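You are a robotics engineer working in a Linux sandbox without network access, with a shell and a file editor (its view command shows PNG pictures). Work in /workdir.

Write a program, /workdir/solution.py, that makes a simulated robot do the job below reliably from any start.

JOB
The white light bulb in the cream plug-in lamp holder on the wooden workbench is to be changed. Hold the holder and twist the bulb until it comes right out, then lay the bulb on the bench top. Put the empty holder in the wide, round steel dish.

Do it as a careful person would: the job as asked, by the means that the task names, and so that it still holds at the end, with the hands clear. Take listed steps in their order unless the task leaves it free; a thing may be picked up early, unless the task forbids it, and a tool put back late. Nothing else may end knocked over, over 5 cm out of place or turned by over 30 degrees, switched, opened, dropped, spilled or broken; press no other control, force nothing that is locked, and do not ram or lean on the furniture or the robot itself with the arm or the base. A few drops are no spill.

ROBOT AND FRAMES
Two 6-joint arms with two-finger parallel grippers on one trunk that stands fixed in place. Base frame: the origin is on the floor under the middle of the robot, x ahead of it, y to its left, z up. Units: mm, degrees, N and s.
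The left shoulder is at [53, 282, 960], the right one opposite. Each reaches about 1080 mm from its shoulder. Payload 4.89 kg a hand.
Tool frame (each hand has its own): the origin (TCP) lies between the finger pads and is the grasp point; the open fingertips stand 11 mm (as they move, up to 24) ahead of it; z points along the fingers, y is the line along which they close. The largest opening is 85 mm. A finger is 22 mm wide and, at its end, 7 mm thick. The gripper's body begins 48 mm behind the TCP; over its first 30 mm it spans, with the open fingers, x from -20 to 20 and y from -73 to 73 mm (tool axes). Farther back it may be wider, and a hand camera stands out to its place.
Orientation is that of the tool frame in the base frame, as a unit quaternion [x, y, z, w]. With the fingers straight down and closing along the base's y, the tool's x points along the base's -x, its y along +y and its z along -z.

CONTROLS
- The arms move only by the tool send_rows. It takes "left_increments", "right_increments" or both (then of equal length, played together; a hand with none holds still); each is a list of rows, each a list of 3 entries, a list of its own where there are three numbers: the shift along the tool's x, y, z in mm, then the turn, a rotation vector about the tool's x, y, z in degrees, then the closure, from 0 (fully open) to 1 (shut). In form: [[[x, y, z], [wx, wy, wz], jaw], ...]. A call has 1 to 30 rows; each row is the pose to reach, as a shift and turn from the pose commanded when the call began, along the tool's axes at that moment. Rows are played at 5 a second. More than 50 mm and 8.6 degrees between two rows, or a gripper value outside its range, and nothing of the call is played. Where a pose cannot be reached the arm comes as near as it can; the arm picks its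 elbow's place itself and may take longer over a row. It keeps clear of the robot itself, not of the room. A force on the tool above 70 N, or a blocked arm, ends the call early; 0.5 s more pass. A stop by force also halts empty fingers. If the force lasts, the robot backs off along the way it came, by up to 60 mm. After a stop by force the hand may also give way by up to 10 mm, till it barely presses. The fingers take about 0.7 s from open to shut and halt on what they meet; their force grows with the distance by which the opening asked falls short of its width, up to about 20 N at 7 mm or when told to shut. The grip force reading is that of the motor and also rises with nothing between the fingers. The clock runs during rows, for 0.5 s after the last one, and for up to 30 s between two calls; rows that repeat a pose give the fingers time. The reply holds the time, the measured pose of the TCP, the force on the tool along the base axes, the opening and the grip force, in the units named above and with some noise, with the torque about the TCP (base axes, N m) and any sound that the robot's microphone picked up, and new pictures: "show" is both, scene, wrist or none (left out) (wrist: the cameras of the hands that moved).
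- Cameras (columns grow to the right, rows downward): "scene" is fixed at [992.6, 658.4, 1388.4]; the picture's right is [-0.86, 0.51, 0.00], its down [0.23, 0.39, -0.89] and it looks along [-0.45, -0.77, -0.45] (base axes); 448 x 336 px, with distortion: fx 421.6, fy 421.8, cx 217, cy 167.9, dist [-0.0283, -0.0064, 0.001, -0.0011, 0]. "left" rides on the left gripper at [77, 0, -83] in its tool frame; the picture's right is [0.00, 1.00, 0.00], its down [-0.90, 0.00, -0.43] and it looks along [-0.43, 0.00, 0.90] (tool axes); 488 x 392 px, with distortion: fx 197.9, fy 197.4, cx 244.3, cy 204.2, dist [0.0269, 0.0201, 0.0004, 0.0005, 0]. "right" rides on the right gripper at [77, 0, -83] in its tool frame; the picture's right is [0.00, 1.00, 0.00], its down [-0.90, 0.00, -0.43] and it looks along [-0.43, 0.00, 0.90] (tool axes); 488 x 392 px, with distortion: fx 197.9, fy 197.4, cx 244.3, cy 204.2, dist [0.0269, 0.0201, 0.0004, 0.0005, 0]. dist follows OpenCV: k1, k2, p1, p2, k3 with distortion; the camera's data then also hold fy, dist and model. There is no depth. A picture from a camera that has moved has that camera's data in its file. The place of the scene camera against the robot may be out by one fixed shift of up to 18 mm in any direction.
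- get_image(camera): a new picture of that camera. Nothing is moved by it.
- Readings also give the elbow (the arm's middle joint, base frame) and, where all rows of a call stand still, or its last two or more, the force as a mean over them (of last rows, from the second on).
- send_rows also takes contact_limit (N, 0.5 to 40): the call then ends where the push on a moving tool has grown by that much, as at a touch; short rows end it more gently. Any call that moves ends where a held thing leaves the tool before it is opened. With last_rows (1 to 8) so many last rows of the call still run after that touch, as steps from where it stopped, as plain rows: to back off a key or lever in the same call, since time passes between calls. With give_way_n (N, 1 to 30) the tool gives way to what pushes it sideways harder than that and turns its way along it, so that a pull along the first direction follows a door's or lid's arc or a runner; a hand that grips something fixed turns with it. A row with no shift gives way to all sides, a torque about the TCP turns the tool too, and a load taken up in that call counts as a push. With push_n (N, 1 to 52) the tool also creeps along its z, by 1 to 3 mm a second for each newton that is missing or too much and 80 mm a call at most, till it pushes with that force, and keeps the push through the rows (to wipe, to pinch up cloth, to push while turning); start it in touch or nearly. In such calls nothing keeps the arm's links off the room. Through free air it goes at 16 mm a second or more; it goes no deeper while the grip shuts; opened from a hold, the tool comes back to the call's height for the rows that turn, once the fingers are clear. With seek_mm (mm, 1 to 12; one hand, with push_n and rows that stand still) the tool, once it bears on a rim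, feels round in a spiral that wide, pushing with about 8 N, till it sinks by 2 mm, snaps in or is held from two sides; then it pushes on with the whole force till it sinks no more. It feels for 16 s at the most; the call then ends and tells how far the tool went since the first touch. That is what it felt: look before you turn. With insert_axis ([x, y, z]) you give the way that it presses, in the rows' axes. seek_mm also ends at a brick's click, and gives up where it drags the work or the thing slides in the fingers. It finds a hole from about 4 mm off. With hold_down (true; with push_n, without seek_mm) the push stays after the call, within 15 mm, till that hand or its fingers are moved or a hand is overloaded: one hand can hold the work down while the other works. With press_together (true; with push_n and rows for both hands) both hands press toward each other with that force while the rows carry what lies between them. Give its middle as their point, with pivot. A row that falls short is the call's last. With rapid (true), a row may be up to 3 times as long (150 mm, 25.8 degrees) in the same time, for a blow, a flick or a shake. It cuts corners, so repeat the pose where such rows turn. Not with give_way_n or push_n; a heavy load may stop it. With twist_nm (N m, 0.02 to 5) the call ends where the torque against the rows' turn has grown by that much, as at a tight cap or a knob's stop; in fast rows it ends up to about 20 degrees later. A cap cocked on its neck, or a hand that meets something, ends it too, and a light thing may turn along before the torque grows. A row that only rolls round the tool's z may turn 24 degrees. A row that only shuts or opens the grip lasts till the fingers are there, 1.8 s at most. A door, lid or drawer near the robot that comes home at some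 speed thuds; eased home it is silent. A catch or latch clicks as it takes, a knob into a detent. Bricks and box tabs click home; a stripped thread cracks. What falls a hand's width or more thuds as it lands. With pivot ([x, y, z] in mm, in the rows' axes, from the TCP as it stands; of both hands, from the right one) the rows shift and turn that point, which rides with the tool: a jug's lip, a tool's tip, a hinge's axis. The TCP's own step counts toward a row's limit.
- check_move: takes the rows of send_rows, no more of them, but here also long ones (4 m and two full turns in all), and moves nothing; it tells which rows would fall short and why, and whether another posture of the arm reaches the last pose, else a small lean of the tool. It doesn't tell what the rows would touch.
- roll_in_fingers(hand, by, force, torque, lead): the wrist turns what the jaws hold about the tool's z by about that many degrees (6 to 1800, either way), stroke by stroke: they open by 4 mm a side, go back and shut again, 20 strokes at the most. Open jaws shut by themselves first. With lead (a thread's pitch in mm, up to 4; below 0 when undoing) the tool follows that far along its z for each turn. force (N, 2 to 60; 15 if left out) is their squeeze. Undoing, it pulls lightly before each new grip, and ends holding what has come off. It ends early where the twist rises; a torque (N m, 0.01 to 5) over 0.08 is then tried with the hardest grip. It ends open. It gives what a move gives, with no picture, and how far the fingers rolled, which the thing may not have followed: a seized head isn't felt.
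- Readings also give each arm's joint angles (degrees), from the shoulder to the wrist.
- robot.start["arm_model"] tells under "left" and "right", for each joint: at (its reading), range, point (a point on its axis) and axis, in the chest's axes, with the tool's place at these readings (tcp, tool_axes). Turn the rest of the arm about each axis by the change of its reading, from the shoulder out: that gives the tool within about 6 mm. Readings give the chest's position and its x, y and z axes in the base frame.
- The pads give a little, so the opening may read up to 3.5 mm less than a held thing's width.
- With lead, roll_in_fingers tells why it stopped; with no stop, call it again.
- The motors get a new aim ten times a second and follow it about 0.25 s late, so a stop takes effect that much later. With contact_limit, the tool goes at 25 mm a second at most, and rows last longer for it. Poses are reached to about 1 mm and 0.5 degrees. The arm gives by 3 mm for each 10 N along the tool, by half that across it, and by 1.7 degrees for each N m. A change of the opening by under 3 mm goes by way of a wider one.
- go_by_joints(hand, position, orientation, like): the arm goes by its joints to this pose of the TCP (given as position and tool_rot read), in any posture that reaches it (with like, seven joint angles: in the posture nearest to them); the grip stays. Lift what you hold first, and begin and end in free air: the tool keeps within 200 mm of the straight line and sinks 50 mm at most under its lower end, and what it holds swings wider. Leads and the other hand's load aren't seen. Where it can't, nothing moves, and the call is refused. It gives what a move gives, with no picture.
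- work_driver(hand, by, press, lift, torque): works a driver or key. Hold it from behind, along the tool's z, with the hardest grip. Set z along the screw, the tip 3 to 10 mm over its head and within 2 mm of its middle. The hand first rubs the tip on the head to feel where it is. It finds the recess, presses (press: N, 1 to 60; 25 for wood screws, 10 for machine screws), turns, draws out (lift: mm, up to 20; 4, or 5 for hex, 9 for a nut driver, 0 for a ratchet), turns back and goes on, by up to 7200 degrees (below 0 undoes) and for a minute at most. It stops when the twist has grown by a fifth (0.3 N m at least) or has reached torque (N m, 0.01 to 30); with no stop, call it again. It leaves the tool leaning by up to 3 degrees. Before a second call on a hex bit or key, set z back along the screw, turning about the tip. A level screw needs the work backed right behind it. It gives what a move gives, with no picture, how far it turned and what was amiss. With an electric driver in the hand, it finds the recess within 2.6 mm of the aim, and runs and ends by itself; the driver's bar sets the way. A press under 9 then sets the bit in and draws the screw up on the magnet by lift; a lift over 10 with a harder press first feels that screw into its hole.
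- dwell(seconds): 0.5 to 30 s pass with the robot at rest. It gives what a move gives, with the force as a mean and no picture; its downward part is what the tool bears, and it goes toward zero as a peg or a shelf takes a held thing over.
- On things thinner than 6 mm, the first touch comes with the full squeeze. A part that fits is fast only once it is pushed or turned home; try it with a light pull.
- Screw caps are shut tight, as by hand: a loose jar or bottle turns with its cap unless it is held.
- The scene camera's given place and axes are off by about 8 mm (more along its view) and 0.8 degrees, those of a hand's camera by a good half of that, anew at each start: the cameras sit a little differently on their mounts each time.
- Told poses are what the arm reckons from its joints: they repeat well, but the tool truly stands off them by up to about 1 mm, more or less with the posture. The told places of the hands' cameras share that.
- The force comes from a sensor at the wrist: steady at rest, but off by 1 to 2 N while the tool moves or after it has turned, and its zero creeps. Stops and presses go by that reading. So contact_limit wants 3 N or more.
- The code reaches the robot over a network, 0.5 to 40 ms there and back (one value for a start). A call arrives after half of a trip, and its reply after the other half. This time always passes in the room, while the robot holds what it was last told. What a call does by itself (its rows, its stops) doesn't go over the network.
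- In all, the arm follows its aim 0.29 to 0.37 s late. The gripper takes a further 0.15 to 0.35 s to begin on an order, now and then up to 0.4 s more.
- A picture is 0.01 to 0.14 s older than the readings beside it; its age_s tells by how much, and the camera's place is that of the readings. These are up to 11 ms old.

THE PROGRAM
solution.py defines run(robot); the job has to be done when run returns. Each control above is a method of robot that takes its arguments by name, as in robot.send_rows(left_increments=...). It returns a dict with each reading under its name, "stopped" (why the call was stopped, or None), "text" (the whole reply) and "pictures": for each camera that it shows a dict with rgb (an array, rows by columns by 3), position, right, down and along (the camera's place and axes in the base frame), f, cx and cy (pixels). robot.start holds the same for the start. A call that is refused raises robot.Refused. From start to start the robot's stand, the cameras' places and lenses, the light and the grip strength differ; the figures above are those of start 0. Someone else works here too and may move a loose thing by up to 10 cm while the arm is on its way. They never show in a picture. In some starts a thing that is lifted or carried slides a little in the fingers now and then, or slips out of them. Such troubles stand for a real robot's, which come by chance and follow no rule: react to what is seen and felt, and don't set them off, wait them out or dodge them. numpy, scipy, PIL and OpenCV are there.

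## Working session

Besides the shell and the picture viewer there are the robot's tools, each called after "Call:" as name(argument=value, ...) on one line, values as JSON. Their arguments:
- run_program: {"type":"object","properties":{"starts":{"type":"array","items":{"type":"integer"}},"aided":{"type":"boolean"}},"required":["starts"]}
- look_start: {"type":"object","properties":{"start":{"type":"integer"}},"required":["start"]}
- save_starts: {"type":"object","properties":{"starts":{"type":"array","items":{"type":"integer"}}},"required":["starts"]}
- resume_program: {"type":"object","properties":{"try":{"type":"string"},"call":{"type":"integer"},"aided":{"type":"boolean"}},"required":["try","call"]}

Start 0 reads:
time_s: 0.0
left_position: [494.8, 263.6, 1221.2]
left_tool_rot: [0.0, 1.0, 0.0, 0.001]
left_wrist_force: [0.0, 0.0, 0.0]
left_torque: [0.0, 0.0, 0.0]
left_gripper_width: 85.1
left_gripper_force: 0.0
left_joint angles: [2.9, -5.7, 0.0, 83.9, 78.3, 90.0, 2.9]
left_elbow: [18.0, 415.0, 1382.9]
right_position: [512.0, -228.7, 1160.0]
right_tool_rot: [0.0, 1.0, 0.0, 0.0]
right_wrist_force: [0.0, 0.0, 0.0]
right_torque: [0.0, 0.0, 0.0]
right_gripper_width: 85.1
right_gripper_force: 0.1
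right_joint angles: [7.1, -2.6, 0.0, 90.1, 87.5, 90.0, 7.1]
right_elbow: [39.8, -414.9, 1385.1]
chest position: [-0.1, -0.1, 960.0]
chest axes: [[1.0, 0.0, 0.0], [0.0, 1.0, 0.0], [0.0, 0.0, 1.0]]
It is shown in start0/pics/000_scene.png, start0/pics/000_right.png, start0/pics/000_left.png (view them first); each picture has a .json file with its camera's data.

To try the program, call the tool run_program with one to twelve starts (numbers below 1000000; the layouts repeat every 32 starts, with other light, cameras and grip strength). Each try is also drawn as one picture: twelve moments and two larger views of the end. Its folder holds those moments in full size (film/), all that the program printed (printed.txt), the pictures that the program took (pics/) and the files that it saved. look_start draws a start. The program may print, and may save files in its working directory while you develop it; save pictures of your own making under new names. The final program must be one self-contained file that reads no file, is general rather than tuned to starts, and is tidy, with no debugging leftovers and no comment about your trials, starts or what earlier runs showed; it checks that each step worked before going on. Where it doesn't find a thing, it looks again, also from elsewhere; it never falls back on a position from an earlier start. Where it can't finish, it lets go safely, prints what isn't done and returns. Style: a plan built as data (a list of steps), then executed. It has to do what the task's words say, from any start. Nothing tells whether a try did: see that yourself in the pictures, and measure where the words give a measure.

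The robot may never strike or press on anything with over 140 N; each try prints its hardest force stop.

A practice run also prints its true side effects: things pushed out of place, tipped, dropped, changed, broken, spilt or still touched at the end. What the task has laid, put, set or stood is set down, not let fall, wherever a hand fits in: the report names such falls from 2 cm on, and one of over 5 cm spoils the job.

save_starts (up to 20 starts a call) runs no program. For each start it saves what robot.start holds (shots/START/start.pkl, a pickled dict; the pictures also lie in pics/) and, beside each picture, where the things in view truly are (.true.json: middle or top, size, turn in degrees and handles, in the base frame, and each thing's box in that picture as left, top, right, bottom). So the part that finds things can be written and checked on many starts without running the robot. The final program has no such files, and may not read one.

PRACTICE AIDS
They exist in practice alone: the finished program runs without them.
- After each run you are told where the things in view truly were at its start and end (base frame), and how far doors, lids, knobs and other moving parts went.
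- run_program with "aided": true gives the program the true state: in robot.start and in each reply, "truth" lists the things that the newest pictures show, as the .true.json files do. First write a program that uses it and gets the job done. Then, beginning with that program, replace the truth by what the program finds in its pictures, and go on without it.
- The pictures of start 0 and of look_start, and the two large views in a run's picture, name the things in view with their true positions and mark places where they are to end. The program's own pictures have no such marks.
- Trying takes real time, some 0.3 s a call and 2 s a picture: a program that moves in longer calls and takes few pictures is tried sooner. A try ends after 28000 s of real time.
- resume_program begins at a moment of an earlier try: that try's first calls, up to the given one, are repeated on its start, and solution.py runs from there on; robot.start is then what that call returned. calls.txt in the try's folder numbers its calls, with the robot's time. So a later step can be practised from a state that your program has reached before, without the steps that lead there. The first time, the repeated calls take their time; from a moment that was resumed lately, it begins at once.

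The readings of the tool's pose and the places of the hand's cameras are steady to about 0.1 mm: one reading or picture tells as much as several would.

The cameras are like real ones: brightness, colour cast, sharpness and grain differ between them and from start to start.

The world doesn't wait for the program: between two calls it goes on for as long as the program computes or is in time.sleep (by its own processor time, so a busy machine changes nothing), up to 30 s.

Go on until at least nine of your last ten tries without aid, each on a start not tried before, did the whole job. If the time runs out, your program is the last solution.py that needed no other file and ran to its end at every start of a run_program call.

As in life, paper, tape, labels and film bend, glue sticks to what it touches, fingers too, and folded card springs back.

```bash
cd /workdir && ls -laR . | head -50 && cat start0/pics/*.json && nproc && free -g && python3 -c "import numpy, scipy, cv2, PIL; print(numpy.__version__, scipy.__version__, cv2.__version__, PIL.__version__)"; python3 --version
```

```text
.:
total 16
drwxr-xr-x  4 agent agent 4096 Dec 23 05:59 .
drwxr-xr-x 22 root  root  4096 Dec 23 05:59 ..
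drwxr-xr-x  2 agent agent 4096 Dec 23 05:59 pics
drwxr-xr-x  3 agent agent 4096 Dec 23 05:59 start0

./pics:
total 8
drwxr-xr-x 2 agent agent 4096 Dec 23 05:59 .
drwxr-xr-x 4 agent agent 4096 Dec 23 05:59 ..

./start0:
total 12
drwxr-xr-x 3 agent agent 4096 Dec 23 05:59 .
drwxr-xr-x 4 agent agent 4096 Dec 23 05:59 ..
drwxr-xr-x 2 agent agent 4096 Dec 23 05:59 pics

./start0/pics:
total 808
drwxr-xr-x 2 agent agent   4096 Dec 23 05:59 .
drwxr-xr-x 3 agent agent   4096 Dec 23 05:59 ..
-rw-r--r-- 1 agent agent    269 Jan  1  1970 000_left.json
-rw-r--r-- 1 agent agent 278981 Jan  1  1970 000_left.png
-rw-r--r-- 1 agent agent    270 Jan  1  1970 000_right.json
-rw-r--r-- 1 agent agent 277041 Jan  1  1970 000_right.png
-rw-r--r-- 1 agent agent    272 Jan  1  1970 000_scene.json
-rw-r--r-- 1 agent agent 243665 Jan  1  1970 000_scene.png
{"position": [417.5, 263.2, 1304.2], "right": [0.0008, 1.0, -0.001], "down": [0.902, -0.0003, 0.4317], "along": [0.4317, -0.0013, -0.902], "f": 197.9, "cx": 244.3, "cy": 204.2, "fy": 197.4, "dist": [0.0269, 0.0201, 0.0004, 0.0005, 0], "model": "radial", "age_s": 0.022}{"position": [435.6, -229.1, 1242.9], "right": [0.0012, 1.0, 0.0001], "down": [0.9024, -0.0012, 0.431], "along": [0.431, -0.0005, -0.9024], "f": 197.9, "cx": 244.3, "cy": 204.2, "fy": 197.4, "dist": [0.0269, 0.0201, 0.0004, 0.0005, 0], "model": "radial", "age_s": 0.018}{"position": [992.6, 658.4, 1388.4], "right": [-0.8625, 0.506, 0.0], "down": [0.2282, 0.389, -0.8925], "along": [-0.4516, -0.7698, -0.451], "f": 421.6, "cx": 217.0, "cy": 167.9, "fy": 421.8, "dist": [-0.0283, -0.0064, 0.001, -0.0011, 0], "model": "radial", "age_s": 0.028}2
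               total        used        free      shared  buff/cache   available
Mem:               3           0           3           0           0           3
Swap:              0           0           0
2.3.5 1.16.1 4.12.0 12.3.0
Python 3.13.15
```

View /workdir/start0/pics/000_scene.png

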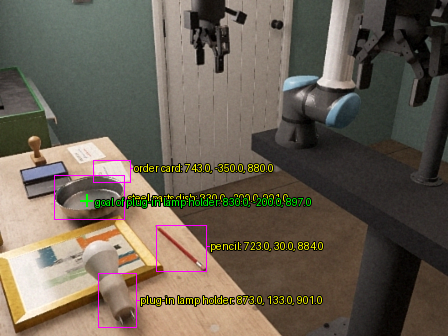

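View /workdir/start0/pics/000_right.png

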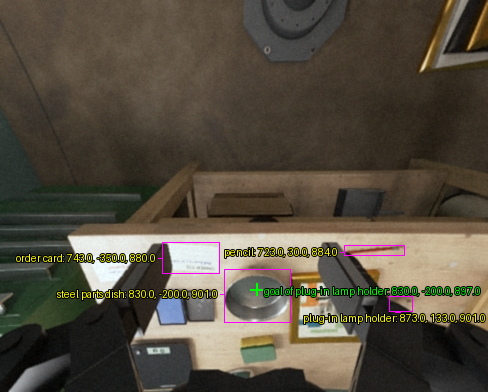

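View /workdir/start0/pics/000_left.png

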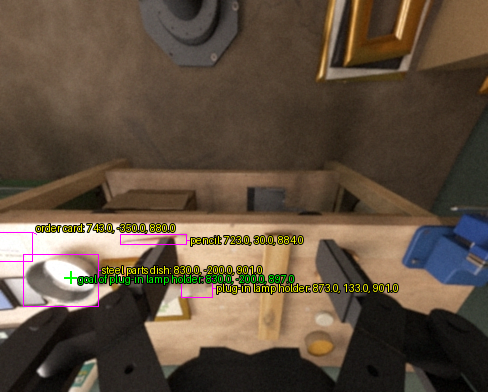

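Call:
save_starts(starts=[0,1,2,3,4,5,6,7,8,9,10,11,12,13,14,15,16,17,18,19])

```text
shots/0: start.pkl, pics/000_scene.true.json, pics/000_right.true.json, pics/000_left.true.json
shots/1: start.pkl, pics/000_scene.true.json, pics/000_right.true.json, pics/000_left.true.json
shots/2: start.pkl, pics/000_scene.true.json, pics/000_right.true.json, pics/000_left.true.json
shots/3: start.pkl, pics/000_scene.true.json, pics/000_right.true.json, pics/000_left.true.json
shots/4: start.pkl, pics/000_scene.true.json, pics/000_right.true.json, pics/000_left.true.json
shots/5: start.pkl, pics/000_scene.true.json, pics/000_right.true.json, pics/000_left.true.json
shots/6: start.pkl, pics/000_scene.true.json, pics/000_right.true.json, pics/000_left.true.json
shots/7: start.pkl, pics/000_scene.true.json, pics/000_right.true.json, pics/000_left.true.json
shots/8: start.pkl, pics/000_scene.true.json, pics/000_right.true.json, pics/000_left.true.json
shots/9: start.pkl, pics/000_scene.true.json, pics/000_right.true.json, pics/000_left.true.json
shots/10: start.pkl, pics/000_scene.true.json, pics/000_right.true.json, pics/000_left.true.json
shots/11: start.pkl, pics/000_scene.true.json, pics/000_right.true.json, pics/000_left.true.json
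shots/12: start.pkl, pics/000_scene.true.json, pics/000_right.true.json, pics/000_left.true.json
shots/13: start.pkl, pics/000_scene.true.json, pics/000_right.true.json, pics/000_left.true.json
shots/14: start.pkl, pics/000_scene.true.json, pics/000_right.true.json, pics/000_left.true.json
shots/15: start.pkl, pics/000_scene.true.json, pics/000_right.true.json, pics/000_left.true.json
shots/16: start.pkl, pics/000_scene.true.json, pics/000_right.true.json, pics/000_left.true.json
shots/17: start.pkl, pics/000_scene.true.json, pics/000_right.true.json, pics/000_left.true.json
shots/18: start.pkl, pics/000_scene.true.json, pics/000_right.true.json, pics/000_left.true.json
shots/19: start.pkl, pics/000_scene.true.json, pics/000_right.true.json, pics/000_left.true.json
```

Call:
look_start(start=1)

```text
time_s: 0.0
left_position: [480.7, 288.8, 1188.1]
left_tool_rot: [0.0, 1.0, 0.0, 0.0]
left_wrist_force: [0.0, 0.0, 0.0]
left_torque: [0.0, 0.0, 0.0]
left_gripper_width: 85.3
left_gripper_force: 0.0
left_joint angles: [-0.4, -9.3, 0.0, 91.9, 82.6, 90.0, -0.4]
left_elbow: [-9.0, 413.1, 1379.1]
right_position: [539.8, -151.3, 1148.5]
right_tool_rot: [0.0, 1.0, 0.0, 0.001]
right_wrist_force: [0.0, 0.0, 0.0]
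right_torque: [0.0, 0.0, 0.0]
right_gripper_width: 85.3
right_gripper_force: 0.1
right_joint angles: [15.1, 5.5, 0.0, 83.4, 89.0, 90.0, 15.1]
right_elbow: [98.0, -402.9, 1383.0]
chest position: [-0.0, 0.1, 959.9]
chest axes: [[1.0, 0.0, 0.0], [0.0, 1.0, 0.0], [0.0, 0.0, 1.0]]
pictures: runs/002_start1/pics/000_scene.png, runs/002_start1/pics/000_right.png, runs/002_start1/pics/000_left.png
```

Call:
save_starts(starts=[20,21,22,23,24,25,26,27,28,29,30,31,32,33])

```text
shots/20: start.pkl, pics/000_scene.true.json, pics/000_right.true.json, pics/000_left.true.json
shots/21: start.pkl, pics/000_scene.true.json, pics/000_right.true.json, pics/000_left.true.json
shots/22: start.pkl, pics/000_scene.true.json, pics/000_right.true.json, pics/000_left.true.json
shots/23: start.pkl, pics/000_scene.true.json, pics/000_right.true.json, pics/000_left.true.json
shots/24: start.pkl, pics/000_scene.true.json, pics/000_right.true.json, pics/000_left.true.json
shots/25: start.pkl, pics/000_scene.true.json, pics/000_right.true.json, pics/000_left.true.json
shots/26: start.pkl, pics/000_scene.true.json, pics/000_right.true.json, pics/000_left.true.json
shots/27: start.pkl, pics/000_scene.true.json, pics/000_right.true.json, pics/000_left.true.json
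shots/28: start.pkl, pics/000_scene.true.json, pics/000_right.true.json, pics/000_left.true.json
shots/29: start.pkl, pics/000_scene.true.json, pics/000_right.true.json, pics/000_left.true.json
shots/30: start.pkl, pics/000_scene.true.json, pics/000_right.true.json, pics/000_left.true.json
shots/31: start.pkl, pics/000_scene.true.json, pics/000_right.true.json, pics/000_left.true.json
shots/32: start.pkl, pics/000_scene.true.json, pics/000_right.true.json, pics/000_left.true.json
shots/33: start.pkl, pics/000_scene.true.json, pics/000_right.true.json, pics/000_left.true.json
```

```bash
cd /workdir && ls shots/0 shots/0/pics && cat shots/0/pics/*.true.json && python3 -c "
import pickle
s=pickle.load(open('shots/0/start.pkl','rb'))
for k,v in s.items():
    if k=='pictures':
        for c,p in v.items(): print(c,{a:(b if a!='rgb' else b.shape) for a,b in p.items()})
    else: print(k,':',v)
"
```

```text
shots/0:
pics
start.pkl

shots/0/pics:
000_left.json
000_left.png
000_left.true.json
000_right.json
000_right.png
000_right.true.json
000_scene.json
000_scene.png
000_scene.true.json
{"time_s": 0.0, "things": [{"name": "plug-in lamp holder", "centre": [873.0, 133.0, 901.0], "size": [42.0, 42.0, 81.0], "yaw": 56.0, "tilt": 77, "foot_top_z": [868.0, 934.0], "box": [181, 278, 212, 297]}, {"name": "steel parts dish", "centre": [830.0, -200.0, 901.0], "size": [150.0, 146.0, 42.0], "yaw": 0.0, "tilt": 0, "foot_top_z": [880.0, 922.0], "box": [23, 254, 98, 306]}, {"name": "order card", "centre": [743.0, -350.0, 880.0], "size": [127.0, 76.0, 0.0], "yaw": -96.0, "tilt": 0, "foot_top_z": [880.0, 880.0], "box": [-23, 232, 32, 261]}, {"name": "pencil", "centre": [723.0, 30.0, 884.0], "size": [172.0, 8.0, 8.0], "yaw": -82.0, "tilt": 0, "foot_top_z": [880.0, 888.0], "box": [120, 234,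 186, 244]}]}{"time_s": 0.0, "things": [{"name": "plug-in lamp holder", "centre": [873.0, 133.0, 901.0], "size": [42.0, 42.0, 81.0], "yaw": 56.0, "tilt": 77, "foot_top_z": [868.0, 934.0], "box": [389, 296, 412, 311]}, {"name": "steel parts dish", "centre": [830.0, -200.0, 901.0], "size": [150.0, 146.0, 42.0], "yaw": 0.0, "tilt": 0, "foot_top_z": [880.0, 922.0], "box": [224, 269, 290, 322]}, {"name": "order card", "centre": [743.0, -350.0, 880.0], "size": [127.0, 76.0, 0.0], "yaw": -96.0, "tilt": 0, "foot_top_z": [880.0, 880.0], "box": [162, 242, 219, 273]}, {"name": "pencil", "centre": [723.0, 30.0, 884.0], "size": [172.0, 8.0, 8.0], "yaw": -82.0, "tilt": 0, "foot_top_z": [880.0, 888.0], "box": [344, 245, 404, 255]}]}{"time_s": 0.0, "things": [{"name": "plug-in lamp holder", "centre": [873.0, 133.0, 901.0], "size": [42.0, 42.0, 81.0], "yaw": 56.0, "tilt": 77, "foot_top_z": [868.0, 934.0], "box": [98, 273, 136, 327]}, {"name": "steel parts dish", "centre": [830.0, -200.0, 901.0], "size": [150.0, 146.0, 42.0], "yaw": 0.0, "tilt": 0, "foot_top_z": [880.0, 922.0], "box": [54, 175, 124, 219]}, {"name": "order card", "centre": [743.0, -350.0, 880.0], "size": [127.0, 76.0, 0.0], "yaw": -96.0, "tilt": 0, "foot_top_z": [880.0, 880.0], "box": [93, 160, 130, 182]}, {"name": "pencil", "centre": [723.0, 30.0, 884.0], "size": [172.0, 8.0, 8.0], "yaw": -82.0, "tilt": 0, "foot_top_z": [880.0, 888.0], "box": [156, 225, 206, 271]}]}stopped : None
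text : time_s: 0.0
left_position: [494.8, 263.6, 1221.2]
left_tool_rot: [0.0, 1.0, 0.0, 0.001]
left_wrist_force: [0.0, 0.0, 0.0]
left_torque: [0.0, 0.0, 0.0]
left_gripper_width: 85.1
left_gripper_force: 0.0
left_joint angles: [2.9, -5.7, 0.0, 83.9, 78.3, 90.0, 2.9]
left_elbow: [18.0, 415.0, 1382.9]
right_position: [512.0, -228.7, 1160.0]
right_tool_rot: [0.0, 1.0, 0.0, 0.0]
right_wrist_force: [0.0, 0.0, 0.0]
right_torque: [0.0, 0.0, 0.0]
right_gripper_width: 85.1
right_gripper_force: 0.1
right_joint angles: [7.1, -2.6, 0.0, 90.1, 87.5, 90.0, 7.1]
right_elbow: [39.8, -414.9, 1385.1]
chest position: [-0.1, -0.1, 960.0]
chest axes: [[1.0, 0.0, 0.0], [0.0, 1.0, 0.0], [0.0, 0.0, 1.0]]
time_s : 0.0
left_position : [494.8, 263.6, 1221.2]
left_tool_rot : [0.0, 1.0, 0.0, 0.001]
left_wrist_force : [0.0, 0.0, 0.0]
left_torque : [0.0, 0.0, 0.0]
left_gripper_width : 85.1
left_gripper_force : 0.0
left_joint angles : [2.9, -5.7, 0.0, 83.9, 78.3, 90.0, 2.9]
left_elbow : [18.0, 415.0, 1382.9]
right_position : [512.0, -228.7, 1160.0]
right_tool_rot : [0.0, 1.0, 0.0, 0.0]
right_wrist_force : [0.0, 0.0, 0.0]
right_torque : [0.0, 0.0, 0.0]
right_gripper_width : 85.1
right_gripper_force : 0.1
right_joint angles : [7.1, -2.6, 0.0, 90.1, 87.5, 90.0, 7.1]
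right_elbow : [39.8, -414.9, 1385.1]
chest position : [-0.1, -0.1, 960.0]
chest axes : [[1.0, 0.0, 0.0], [0.0, 1.0, 0.0], [0.0, 0.0, 1.0]]
scene {'position': array([ 992.6,  658.4, 1388.4]), 'right': array([-0.8625,  0.506 ,  0.    ]), 'down': array([ 0.2282,  0.389 , -0.8925]), 'along': array([-0.4516, -0.7698, -0.451 ]), 'f': 421.6, 'cx': 217.0, 'cy': 167.9, 'fy': 421.8, 'dist': array([-0.0283, -0.0064,  0.001 , -0.0011,  0.    ]), 'model': 'radial', 'age_s': 0.028, 'rgb': (336, 448, 3)}
right {'position': array([ 435.6, -229.1, 1242.9]), 'right': array([1.2e-03, 1.0e+00, 1.0e-04]), 'down': array([ 0.9024, -0.0012,  0.431 ]), 'along': array([ 4.310e-01, -5.000e-04, -9.024e-01]), 'f': 197.9, 'cx': 244.3, 'cy': 204.2, 'fy': 197.4, 'dist': array([0.0269, 0.0201, 0.0004, 0.0005, 0.    ]), 'model': 'radial', 'age_s': 0.018, 'rgb': (392, 488, 3)}
left {'position': array([ 417.5,  263.2, 1304.2]), 'right': array([ 8.e-04,  1.e+00, -1.e-03]), 'down': array([ 9.020e-01, -3.000e-04,  4.317e-01]), 'along': array([ 0.4317, -0.0013, -0.902 ]), 'f': 197.9, 'cx': 244.3, 'cy': 204.2, 'fy': 197.4, 'dist': array([0.0269, 0.0201, 0.0004, 0.0005, 0.    ]), 'model': 'radial', 'age_s': 0.022, 'rgb': (392, 488, 3)}
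arm_model : {'left': {'at': [2.9, -5.69, 0.0, 83.9, 78.3, 89.96, 2.9], 'range': [[-170.0, 170.0], [-95.0, 112.0], [0.0, 0.0], [2.0, 164.0], [-66.0, 273.0], [-170.0, 170.0], [-175.0, 175.0]], 'point': [[60.0, 420.0, 0.0], [53.0, 282.2, 0.0], [53.0, 282.2, 0.0], [17.6, 415.1, 422.9], [400.8, 395.7, 503.0], [394.4, 268.9, 503.0], [494.4, 263.7, 403.2]], 'axis': [[0.0, 0.0, -1.0], [0.0507, 0.9987, 0.0], [0.0, 0.0, 0.0], [0.0507, 0.9987, 0.0], [-0.0507, -0.9987, 0.0], [0.9987, -0.0507, 0.0016], [-0.0016, 0.0008, 1.0]], 'slides': [False, False, False, False, False, False, False], 'tcp': [494.6, 263.6, 261.1], 'tool_axes': [[-1.0, 0.0001, -0.0016], [0.0001, 1.0, -0.0008], [0.0016, -0.0008, -1.0]]}, 'right': {'at': [7.09, -2.64, 0.0, 90.08, 87.47, 89.99, 7.13], 'range': [[-170.0, 170.0], [-95.0, 112.0], [0.0, 0.0], [2.0, 164.0], [-66.0, 273.0], [-170.0, 170.0], [-175.0, 175.0]], 'point': [[60.0, -420.0, 0.0], [43.0, -283.1, 0.0], [43.0, -283.1, 0.0], [39.7, -415.5, 424.5], [428.4, -367.2, 442.0], [412.7, -241.1, 442.0], [512.0, -228.8, 342.1]], 'axis': [[0.0, 0.0, 1.0], [-0.1233, 0.9924, 0.0], [0.0, 0.0, 0.0], [-0.1233, 0.9924, 0.0], [0.1233, -0.9924, 0.0], [-0.9924, -0.1233, -0.0005], [0.0005, 0.0003, -1.0]], 'slides': [False, False, False, False, False, False, False], 'tcp': [512.0, -228.7, 200.0], 'tool_axes': [[-1.0, 0.0008, -0.0005], [0.0008, 1.0, 0.0003], [0.0005, 0.0003, -1.0]]}}
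```

```bash
cd /workdir && mkdir -p dev && cat > dev/sheet.py <<'E'
import pickle, json, numpy as np, cv2, sys
def load(i): return pickle.load(open(f'/workdir/shots/{i}/start.pkl','rb'))
def truth(i):
    d={}
    for c in ['scene','left','right']:
        for t in json.load(open(f'/workdir/shots/{i}/pics/000_{c}.true.json'))['things']:
            d.setdefault(t['name'],t)
    return d
if __name__=='__main__':
    for i in range(34):
        s=load(i); d=truth(i)
        print(i, 'scene',s['pictures']['scene']['position'], 'chest',s['chest position'], 'L',s['left_position'],'R',s['right_position'])
        for n,t in d.items(): print('    ',n,t['centre'],t['size'],t['yaw'],t['tilt'],t['foot_top_z'])
    for k in range(4):
        rows=[]
        for r in range(3):
            row=[]
            for c in range(3):
                i=k*9+r*3+c
                im=load(min(i,33))['pictures']['scene']['rgb'].copy()
                im=cv2.resize(im,(560,420),interpolation=cv2.INTER_CUBIC)
                cv2.putText(im,str(i),(5,25),0,0.8,(255,255,0),2)
                row.append(im)
            rows.append(np.hstack(row))
        cv2.imwrite(f'/workdir/dev/sheet{k}.png',np.vstack(rows)[:,:,::-1])
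E
python3 dev/sheet.py
```

```text
0 scene [ 992.6  658.4 1388.4] chest [-0.1, -0.1, 960.0] L [494.8, 263.6, 1221.2] R [512.0, -228.7, 1160.0]
     plug-in lamp holder [873.0, 133.0, 901.0] [42.0, 42.0, 81.0] 56.0 77 [868.0, 934.0]
     steel parts dish [830.0, -200.0, 901.0] [150.0, 146.0, 42.0] 0.0 0 [880.0, 922.0]
     order card [743.0, -350.0, 880.0] [127.0, 76.0, 0.0] -96.0 0 [880.0, 880.0]
     pencil [723.0, 30.0, 884.0] [172.0, 8.0, 8.0] -82.0 0 [880.0, 888.0]
1 scene [1022.1 1102.  1389.1] chest [-0.0, 0.1, 959.9] L [480.7, 288.8, 1188.1] R [539.8, -151.3, 1148.5]
     plug-in lamp holder [973.0, 133.0, 901.0] [42.0, 42.0, 81.0] 56.0 77 [868.0, 934.0]
     steel parts dish [930.0, -200.0, 901.0] [150.0, 146.0, 42.0] 0.0 0 [880.0, 922.0]
     pencil [823.0, 30.0, 884.0] [172.0, 8.0, 8.0] -82.0 0 [880.0, 888.0]
2 scene [1066.4  709.4 1336.8] chest [-0.2, -0.1, 960.0] L [479.0, 291.4, 1238.6] R [518.7, -212.0, 1183.8]
     plug-in lamp holder [923.0, 133.0, 901.0] [42.0, 42.0, 81.0] 56.0 77 [868.0, 934.0]
     steel parts dish [880.0, -200.0, 901.0] [150.0, 146.0, 42.0] 0.0 0 [880.0, 922.0]
     order card [793.0, -350.0, 880.0] [127.0, 76.0, 0.0] -96.0 0 [880.0, 880.0]
3 scene [ 735.4 -744.5 1240.7] chest [0.0, -0.2, 960.2] L [544.2, 259.1, 1179.0] R [532.2, -177.0, 1182.9]
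     plug-in lamp holder [873.0, 133.0, 901.0] [42.0, 42.0, 81.0] 56.0 77 [868.0, 934.0]
     steel parts dish [830.0, -200.0, 901.0] [150.0, 146.0, 42.0] 0.0 0 [880.0, 922.0]
     order card [743.0, -350.0, 880.0] [127.0, 76.0, 0.0] -96.0 0 [880.0, 880.0]
     pencil [723.0, 30.0, 884.0] [172.0, 8.0, 8.0] -82.0 0 [880.0, 888.0]
4 scene [ 737.7 -776.2 1217.5] chest [-0.2, 0.0, 960.0] L [542.4, 239.8, 1176.9] R [513.1, -226.1, 1213.6]
     plug-in lamp holder [973.0, 133.0, 901.0] [42.0, 42.0, 81.0] 56.0 77 [868.0, 934.0]
     steel parts dish [930.0, -200.0, 901.0] [150.0, 146.0, 42.0] 0.0 0 [880.0, 922.0]
5 scene [1084.1  686.2 1333.3] chest [0.1, -0.0, 960.1] L [482.9, 284.5, 1219.0] R [516.5, -217.2, 1191.9]
     plug-in lamp holder [923.0, 133.0, 901.0] [42.0, 42.0, 81.0] 56.0 77 [868.0, 934.0]
     steel parts dish [880.0, -200.0, 901.0] [150.0, 146.0, 42.0] 0.0 0 [880.0, 922.0]
     order card [793.0, -350.0, 880.0] [127.0, 76.0, 0.0] -96.0 0 [880.0, 880.0]
6 scene [ 894.  -695.6 1290.1] chest [0.2, -0.0, 960.1] L [575.4, 311.0, 1175.8] R [545.1, -132.0, 1155.7]
     plug-in lamp holder [873.0, 133.0, 901.0] [42.0, 42.0, 81.0] 56.0 77 [868.0, 934.0]
     steel parts dish [830.0, -200.0, 901.0] [150.0, 146.0, 42.0] 0.0 0 [880.0, 922.0]
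     pencil [723.0, 30.0, 884.0] [172.0, 8.0, 8.0] -82.0 0 [880.0, 888.0]
     order card [743.0, -350.0, 880.0] [127.0, 76.0, 0.0] -96.0 0 [880.0, 880.0]
     sanding block [798.0, 510.0, 895.0] [110.0, 62.0, 30.0] -20.0 0 [880.0, 910.0]
     light bulb [874.0, 60.0, 918.0] [60.0, 60.0, 99.0] 56.0 77 [873.0, 963.0]
     bare pine moulding [913.0, 350.0, 888.0] [70.0, 420.0, 16.0] 90.0 0 [880.0, 896.0]
7 scene [1112.6  640.  1278.2] chest [0.0, -0.0, 959.9] L [438.2, 180.3, 1221.8] R [449.1, -153.9, 1207.7]
     plug-in lamp holder [973.0, 133.0, 901.0] [42.0, 42.0, 81.0] 56.0 77 [868.0, 934.0]
     steel parts dish [930.0, -200.0, 901.0] [150.0, 146.0, 42.0] 0.0 0 [880.0, 922.0]
8 scene [1025.5  638.2 1347. ] chest [-0.0, 0.1, 960.3] L [516.2, 218.2, 1204.8] R [519.6, -210.5, 1205.0]
     plug-in lamp holder [923.0, 133.0, 901.0] [42.0, 42.0, 81.0] 56.0 77 [868.0, 934.0]
     steel parts dish [880.0, -200.0, 901.0] [150.0, 146.0, 42.0] 0.0 0 [880.0, 922.0]
     order card [793.0, -350.0, 880.0] [127.0, 76.0, 0.0] -96.0 0 [880.0, 880.0]
     pencil [773.0, 30.0, 884.0] [172.0, 8.0, 8.0] -82.0 0 [880.0, 888.0]
9 scene [ 971.9  651.  1270.2] chest [0.1, 0.1, 959.7] L [518.0, 213.6, 1161.2] R [377.6, -90.1, 1236.5]
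     plug-in lamp holder [873.0, 133.0, 901.0] [42.0, 42.0, 81.0] 56.0 77 [868.0, 934.0]
     steel parts dish [830.0, -200.0, 901.0] [150.0, 146.0, 42.0] 0.0 0 [880.0, 922.0]
     pencil [723.0, 30.0, 884.0] [172.0, 8.0, 8.0] -82.0 0 [880.0, 888.0]
10 scene [ 972.4  807.9 1257.6] chest [0.0, -0.0, 959.9] L [538.6, 334.9, 1212.2] R [524.8, -196.6, 1206.9]
     plug-in lamp holder [973.0, 133.0, 901.0] [42.0, 42.0, 81.0] 56.0 77 [868.0, 934.0]
     steel parts dish [930.0, -200.0, 901.0] [150.0, 146.0, 42.0] 0.0 0 [880.0, 922.0]
11 scene [1018.6 -678.  1355.3] chest [-0.1, 0.1, 960.0] L [518.9, 211.7, 1203.6] R [458.7, -119.7, 1224.9]
     plug-in lamp holder [923.0, 133.0, 901.0] [42.0, 42.0, 81.0] 56.0 77 [868.0, 934.0]
     steel parts dish [880.0, -200.0, 901.0] [150.0, 146.0, 42.0] 0.0 0 [880.0, 922.0]
     pencil [773.0, 30.0, 884.0] [172.0, 8.0, 8.0] -82.0 0 [880.0, 888.0]
12 scene [ 853.5 -723.  1187.7] chest [-0.1, -0.2, 960.1] L [562.4, 359.9, 1170.3] R [529.6, -182.9, 1198.5]
     plug-in lamp holder [873.0, 133.0, 901.0] [42.0, 42.0, 81.0] 56.0 77 [868.0, 934.0]
     steel parts dish [830.0, -200.0, 901.0] [150.0, 146.0, 42.0] 0.0 0 [880.0, 922.0]
     sanding block [798.0, 510.0, 895.0] [110.0, 62.0, 30.0] -20.0 0 [880.0, 910.0]
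     order card [743.0, -350.0, 880.0] [127.0, 76.0, 0.0] -96.0 0 [880.0, 880.0]
     pencil [723.0, 30.0, 884.0] [172.0, 8.0, 8.0] -82.0 0 [880.0, 888.0]
13 scene [ 713.8  743.2 1304.9] chest [-0.1, 0.0, 959.9] L [502.7, 248.2, 1204.7] R [452.9, -139.6, 1232.3]
     plug-in lamp holder [973.0, 133.0, 901.0] [42.0, 42.0, 81.0] 56.0 77 [868.0, 934.0]
     steel parts dish [930.0, -200.0, 901.0] [150.0, 146.0, 42.0] 0.0 0 [880.0, 922.0]
14 scene [ 910.3 -756.5 1321.8] chest [0.1, -0.1, 959.9] L [491.9, 269.4, 1242.6] R [519.5, -209.5, 1204.4]
     plug-in lamp holder [923.0, 133.0, 901.0] [42.0, 42.0, 81.0] 56.0 77 [868.0, 934.0]
     steel parts dish [880.0, -200.0, 901.0] [150.0, 146.0, 42.0] 0.0 0 [880.0, 922.0]
     order card [793.0, -350.0, 880.0] [127.0, 76.0, 0.0] -96.0 0 [880.0, 880.0]
15 scene [ 744.9  754.4 1299.2] chest [0.1, -0.2, 960.1] L [614.1, 302.5, 1142.1] R [449.9, -150.8, 1213.6]
     plug-in lamp holder [973.0, 133.0, 901.0] [42.0, 42.0, 81.0] 56.0 77 [868.0, 934.0]
     steel parts dish [930.0, -200.0, 901.0] [150.0, 146.0, 42.0] 0.0 0 [880.0, 922.0]
     pencil [823.0, 30.0, 884.0] [172.0, 8.0, 8.0] -82.0 0 [880.0, 888.0]
     sanding block [898.0, 510.0, 895.0] [110.0, 62.0, 30.0] -20.0 0 [880.0, 910.0]
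16 scene [1193.1  568.2 1256.5] chest [0.2, -0.0, 960.0] L [546.7, 290.5, 1184.8] R [457.6, -123.8, 1230.2]
     plug-in lamp holder [923.0, 133.0, 901.0] [42.0, 42.0, 81.0] 56.0 77 [868.0, 934.0]
     steel parts dish [880.0, -200.0, 901.0] [150.0, 146.0, 42.0] 0.0 0 [880.0, 922.0]
17 scene [1107.7  731.3 1241.6] chest [0.0, 0.1, 960.1] L [489.5, 273.7, 1242.0] R [554.1, -236.9, 1168.5]
     plug-in lamp holder [973.0, 133.0, 901.0] [42.0, 42.0, 81.0] 56.0 77 [868.0, 934.0]
     steel parts dish [930.0, -200.0, 901.0] [150.0, 146.0, 42.0] 0.0 0 [880.0, 922.0]
     order card [843.0, -350.0, 880.0] [127.0, 76.0, 0.0] -96.0 0 [880.0, 880.0]
18 scene [ 765.8  700.3 1345.8] chest [-0.1, -0.2, 960.0] L [600.1, 247.1, 1151.5] R [445.6, -161.8, 1224.6]
     plug-in lamp holder [923.0, 133.0, 901.0] [42.0, 42.0, 81.0] 56.0 77 [868.0, 934.0]
     steel parts dish [880.0, -200.0, 901.0] [150.0, 146.0, 42.0] 0.0 0 [880.0, 922.0]
     pencil [773.0, 30.0, 884.0] [172.0, 8.0, 8.0] -82.0 0 [880.0, 888.0]
     sanding block [848.0, 510.0, 895.0] [110.0, 62.0, 30.0] -20.0 0 [880.0, 910.0]
     light bulb [924.0, 60.0, 918.0] [60.0, 60.0, 99.0] 56.0 77 [873.0, 963.0]
19 scene [ 947.4  774.  1315.3] chest [-0.1, -0.3, 960.0] L [550.6, 348.6, 1152.4] R [545.6, -129.1, 1136.2]
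     plug-in lamp holder [923.0, 133.0, 901.0] [42.0, 42.0, 81.0] 56.0 77 [868.0, 934.0]
     steel parts dish [880.0, -200.0, 901.0] [150.0, 146.0, 42.0] 0.0 0 [880.0, 922.0]
     pencil [773.0, 30.0, 884.0] [172.0, 8.0, 8.0] -82.0 0 [880.0, 888.0]
     order card [793.0, -350.0, 880.0] [127.0, 76.0, 0.0] -96.0 0 [880.0, 880.0]
     sanding block [848.0, 510.0, 895.0] [110.0, 62.0, 30.0] -20.0 0 [880.0, 910.0]
20 scene [ 832.4  767.2 1219.7] chest [0.0, -0.2, 959.9] L [568.1, 298.1, 1193.8] R [521.5, -205.5, 1173.5]
     plug-in lamp holder [923.0, 133.0, 901.0] [42.0, 42.0, 81.0] 56.0 77 [868.0, 934.0]
     steel parts dish [880.0, -200.0, 901.0] [150.0, 146.0, 42.0] 0.0 0 [880.0, 922.0]
     order card [793.0, -350.0, 880.0] [127.0, 76.0, 0.0] -96.0 0 [880.0, 880.0]
21 scene [ 764.8 -711.1 1385.1] chest [0.0, 0.1, 960.0] L [492.0, 268.5, 1162.3] R [450.6, -147.3, 1231.5]
     plug-in lamp holder [923.0, 133.0, 901.0] [42.0, 42.0, 81.0] 56.0 77 [868.0, 934.0]
     steel parts dish [880.0, -200.0, 901.0] [150.0, 146.0, 42.0] 0.0 0 [880.0, 922.0]
22 scene [ 838.4 -712.3 1393.8] chest [0.1, 0.1, 959.9] L [488.8, 274.5, 1151.1] R [543.5, -138.0, 1149.6]
     plug-in lamp holder [923.0, 133.0, 901.0] [42.0, 42.0, 81.0] 56.0 77 [868.0, 934.0]
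     steel parts dish [880.0, -200.0, 901.0] [150.0, 146.0, 42.0] 0.0 0 [880.0, 922.0]
     pencil [773.0, 30.0, 884.0] [172.0, 8.0, 8.0] -82.0 0 [880.0, 888.0]
     order card [793.0, -350.0, 880.0] [127.0, 76.0, 0.0] -96.0 0 [880.0, 880.0]
23 scene [ 785.2 -764.6 1291.1] chest [-0.0, -0.1, 959.9] L [502.4, 248.4, 1236.5] R [449.7, -151.1, 1233.2]
     plug-in lamp holder [923.0, 133.0, 901.0] [42.0, 42.0, 81.0] 56.0 77 [868.0, 934.0]
     steel parts dish [880.0, -200.0, 901.0] [150.0, 146.0, 42.0] 0.0 0 [880.0, 922.0]
24 scene [1047.6  728.6 1305.4] chest [0.1, -0.0, 959.9] L [471.0, 304.0, 1229.7] R [456.3, -130.3, 1200.7]
     plug-in lamp holder [923.0, 133.0, 901.0] [42.0, 42.0, 81.0] 56.0 77 [868.0, 934.0]
     steel parts dish [880.0, -200.0, 901.0] [150.0, 146.0, 42.0] 0.0 0 [880.0, 922.0]
25 scene [ 972.5  693.3 1260.1] chest [0.3, 0.2, 959.9] L [509.5, 233.4, 1179.9] R [539.6, -151.8, 1135.7]
     plug-in lamp holder [923.0, 133.0, 901.0] [42.0, 42.0, 81.0] 56.0 77 [868.0, 934.0]
     steel parts dish [880.0, -200.0, 901.0] [150.0, 146.0, 42.0] 0.0 0 [880.0, 922.0]
     pencil [773.0, 30.0, 884.0] [172.0, 8.0, 8.0] -82.0 0 [880.0, 888.0]
     order card [793.0, -350.0, 880.0] [127.0, 76.0, 0.0] -96.0 0 [880.0, 880.0]
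26 scene [ 826.4  693.3 1362.9] chest [-0.0, -0.0, 959.9] L [495.2, 262.9, 1140.9] R [443.8, -167.4, 1239.6]
     plug-in lamp holder [923.0, 133.0, 901.0] [42.0, 42.0, 81.0] 56.0 77 [868.0, 934.0]
     steel parts dish [880.0, -200.0, 901.0] [150.0, 146.0, 42.0] 0.0 0 [880.0, 922.0]
     pencil [773.0, 30.0, 884.0] [172.0, 8.0, 8.0] -82.0 0 [880.0, 888.0]
27 scene [1040.6  651.6 1274.5] chest [0.1, -0.0, 959.9] L [558.1, 228.9, 1144.9] R [374.1, -103.4, 1239.0]
     plug-in lamp holder [923.0, 133.0, 901.0] [42.0, 42.0, 81.0] 56.0 77 [868.0, 934.0]
     steel parts dish [880.0, -200.0, 901.0] [150.0, 146.0, 42.0] 0.0 0 [880.0, 922.0]
     pencil [773.0, 30.0, 884.0] [172.0, 8.0, 8.0] -82.0 0 [880.0, 888.0]
28 scene [  780.  -1055.7  1446.3] chest [0.1, -0.1, 960.0] L [533.6, 281.3, 1205.8] R [438.8, -180.9, 1233.0]
     plug-in lamp holder [923.0, 133.0, 901.0] [42.0, 42.0, 81.0] 56.0 77 [868.0, 934.0]
     steel parts dish [880.0, -200.0, 901.0] [150.0, 146.0, 42.0] 0.0 0 [880.0, 922.0]
29 scene [ 842.7 -720.3 1333.6] chest [0.2, 0.1, 959.8] L [544.1, 247.7, 1158.1] R [530.9, -179.0, 1145.2]
     plug-in lamp holder [923.0, 133.0, 901.0] [42.0, 42.0, 81.0] 56.0 77 [868.0, 934.0]
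     steel parts dish [880.0, -200.0, 901.0] [150.0, 146.0, 42.0] 0.0 0 [880.0, 922.0]
     order card [793.0, -350.0, 880.0] [127.0, 76.0, 0.0] -96.0 0 [880.0, 880.0]
     pencil [773.0, 30.0, 884.0] [172.0, 8.0, 8.0] -82.0 0 [880.0, 888.0]
30 scene [ 152.   519.9 1322.8] chest [0.1, 0.1, 959.9] L [428.7, 202.8, 1240.7] R [444.0, -167.2, 1212.3]
     plug-in lamp holder [923.0, 133.0, 901.0] [42.0, 42.0, 81.0] 56.0 77 [868.0, 934.0]
     steel parts dish [880.0, -200.0, 901.0] [150.0, 146.0, 42.0] 0.0 0 [880.0, 922.0]
31 scene [ 769.7 -757.3 1311.5] chest [0.0, 0.1, 959.8] L [511.7, 228.7, 1181.6] R [531.6, -177.7, 1160.4]
     plug-in lamp holder [923.0, 133.0, 901.0] [42.0, 42.0, 81.0] 56.0 77 [868.0, 934.0]
     steel parts dish [880.0, -200.0, 901.0] [150.0, 146.0, 42.0] 0.0 0 [880.0, 922.0]
     order card [793.0, -350.0, 880.0] [127.0, 76.0, 0.0] -96.0 0 [880.0, 880.0]
     pencil [773.0, 30.0, 884.0] [172.0, 8.0, 8.0] -82.0 0 [880.0, 888.0]
32 scene [ 789.9  767.5 1210.2] chest [0.2, -0.1, 960.1] L [487.8, 277.6, 1180.5] R [536.7, -161.7, 1145.5]
     plug-in lamp holder [873.0, 133.0, 901.0] [42.0, 42.0, 81.0] 56.0 77 [868.0, 934.0]
     steel parts dish [830.0, -200.0, 901.0] [150.0, 146.0, 42.0] 0.0 0 [880.0, 922.0]
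     pencil [723.0, 30.0, 884.0] [172.0, 8.0, 8.0] -82.0 0 [880.0, 888.0]
     order card [743.0, -350.0, 880.0] [127.0, 76.0, 0.0] -96.0 0 [880.0, 880.0]
33 scene [1010.9  735.5 1367.6] chest [-0.0, -0.1, 960.1] L [482.7, 286.4, 1218.2] R [516.9, -216.8, 1144.4]
     plug-in lamp holder [973.0, 133.0, 901.0] [42.0, 42.0, 81.0] 56.0 77 [868.0, 934.0]
     steel parts dish [930.0, -200.0, 901.0] [150.0, 146.0, 42.0] 0.0 0 [880.0, 922.0]
     order card [843.0, -350.0, 880.0] [127.0, 76.0, 0.0] -96.0 0 [880.0, 880.0]
```

View /workdir/dev/sheet0.png

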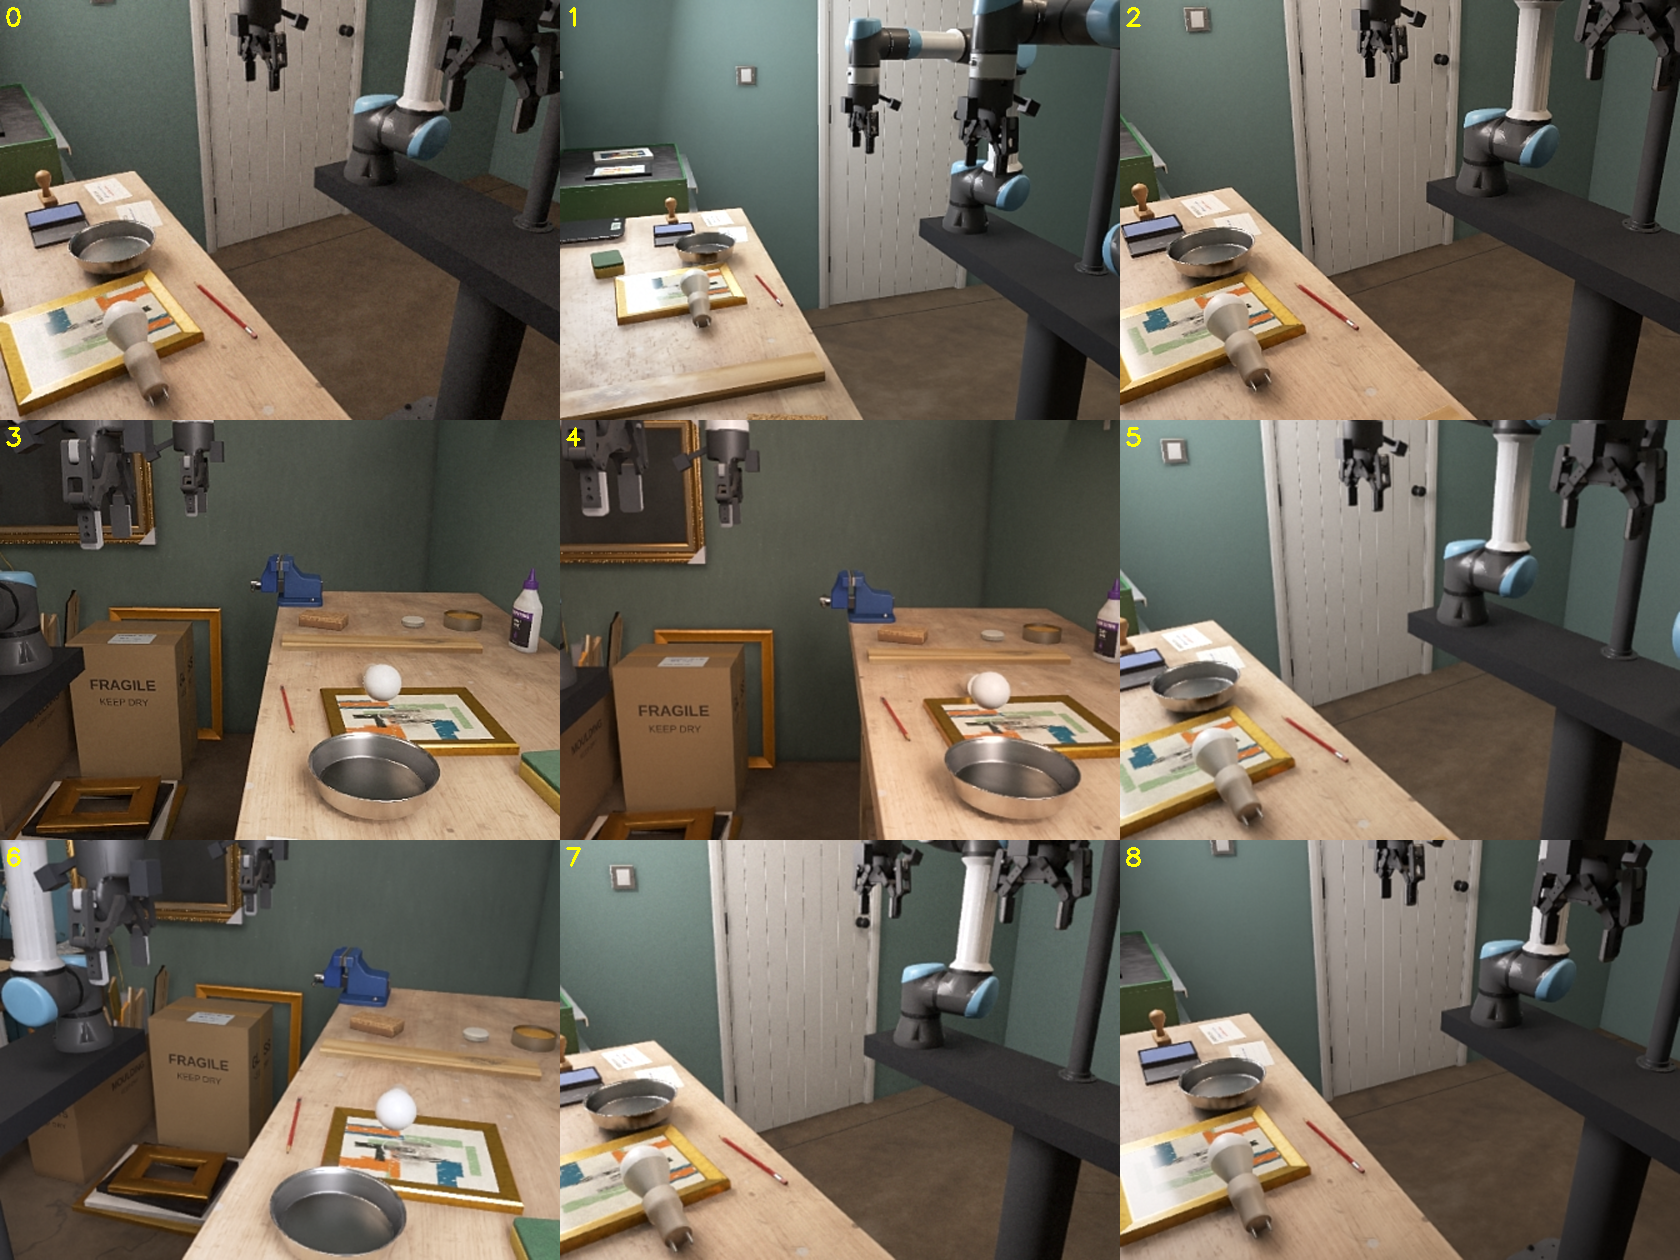

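View /workdir/dev/sheet1.png

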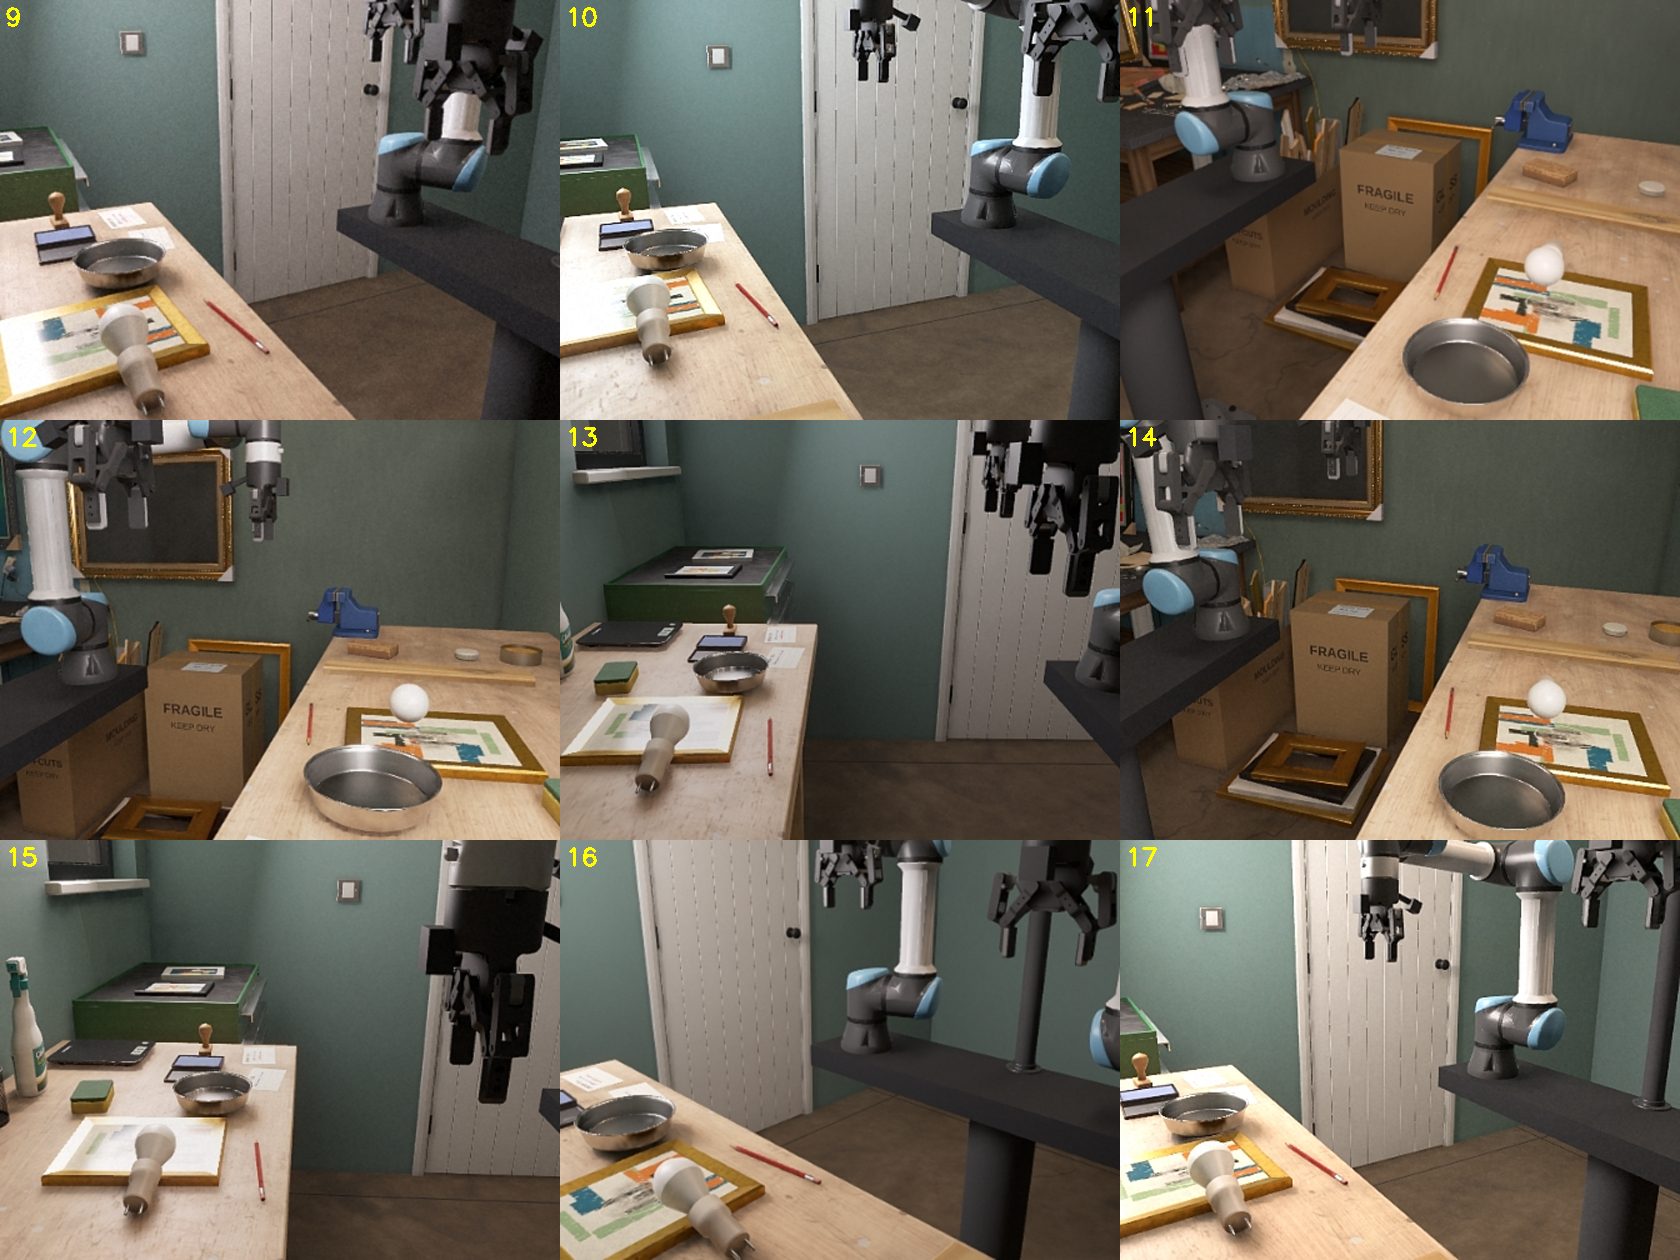

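```bash
cd /workdir && cat > dev/z.py <<'E'
import sys; sys.path.insert(0,'dev')
from sheet import *
tiles=[]
for i in [0,2,9,13,15,16,20,30,27,32,18,26]:
    s=load(i); im=s['pictures']['scene']['rgb']
    t=[t for t in json.load(open(f'shots/{i}/pics/000_scene.true.json'))['things'] if 'holder' in t['name']]
    if not t: continue
    b=t[0]['box']; cx=(b[0]+b[2])//2; cy=(b[1]+b[3])//2-15
    p=cv2.copyMakeBorder(im,100,100,100,100,0)
    c=p[cy+100-55:cy+100+55,cx+100-55:cx+100+55]
    c=cv2.resize(c,(400,400),interpolation=cv2.INTER_CUBIC); cv2.putText(c,str(i),(5,25),0,0.8,(255,255,0),2)
    tiles.append(c)
while len(tiles)%4: tiles.append(tiles[0]*0)
cv2.imwrite('dev/z.png',np.vstack([np.hstack(tiles[k:k+4]) for k in range(0,len(tiles),4)])[:,:,::-1])
E
python3 dev/z.py
```

```text
(no output)
```

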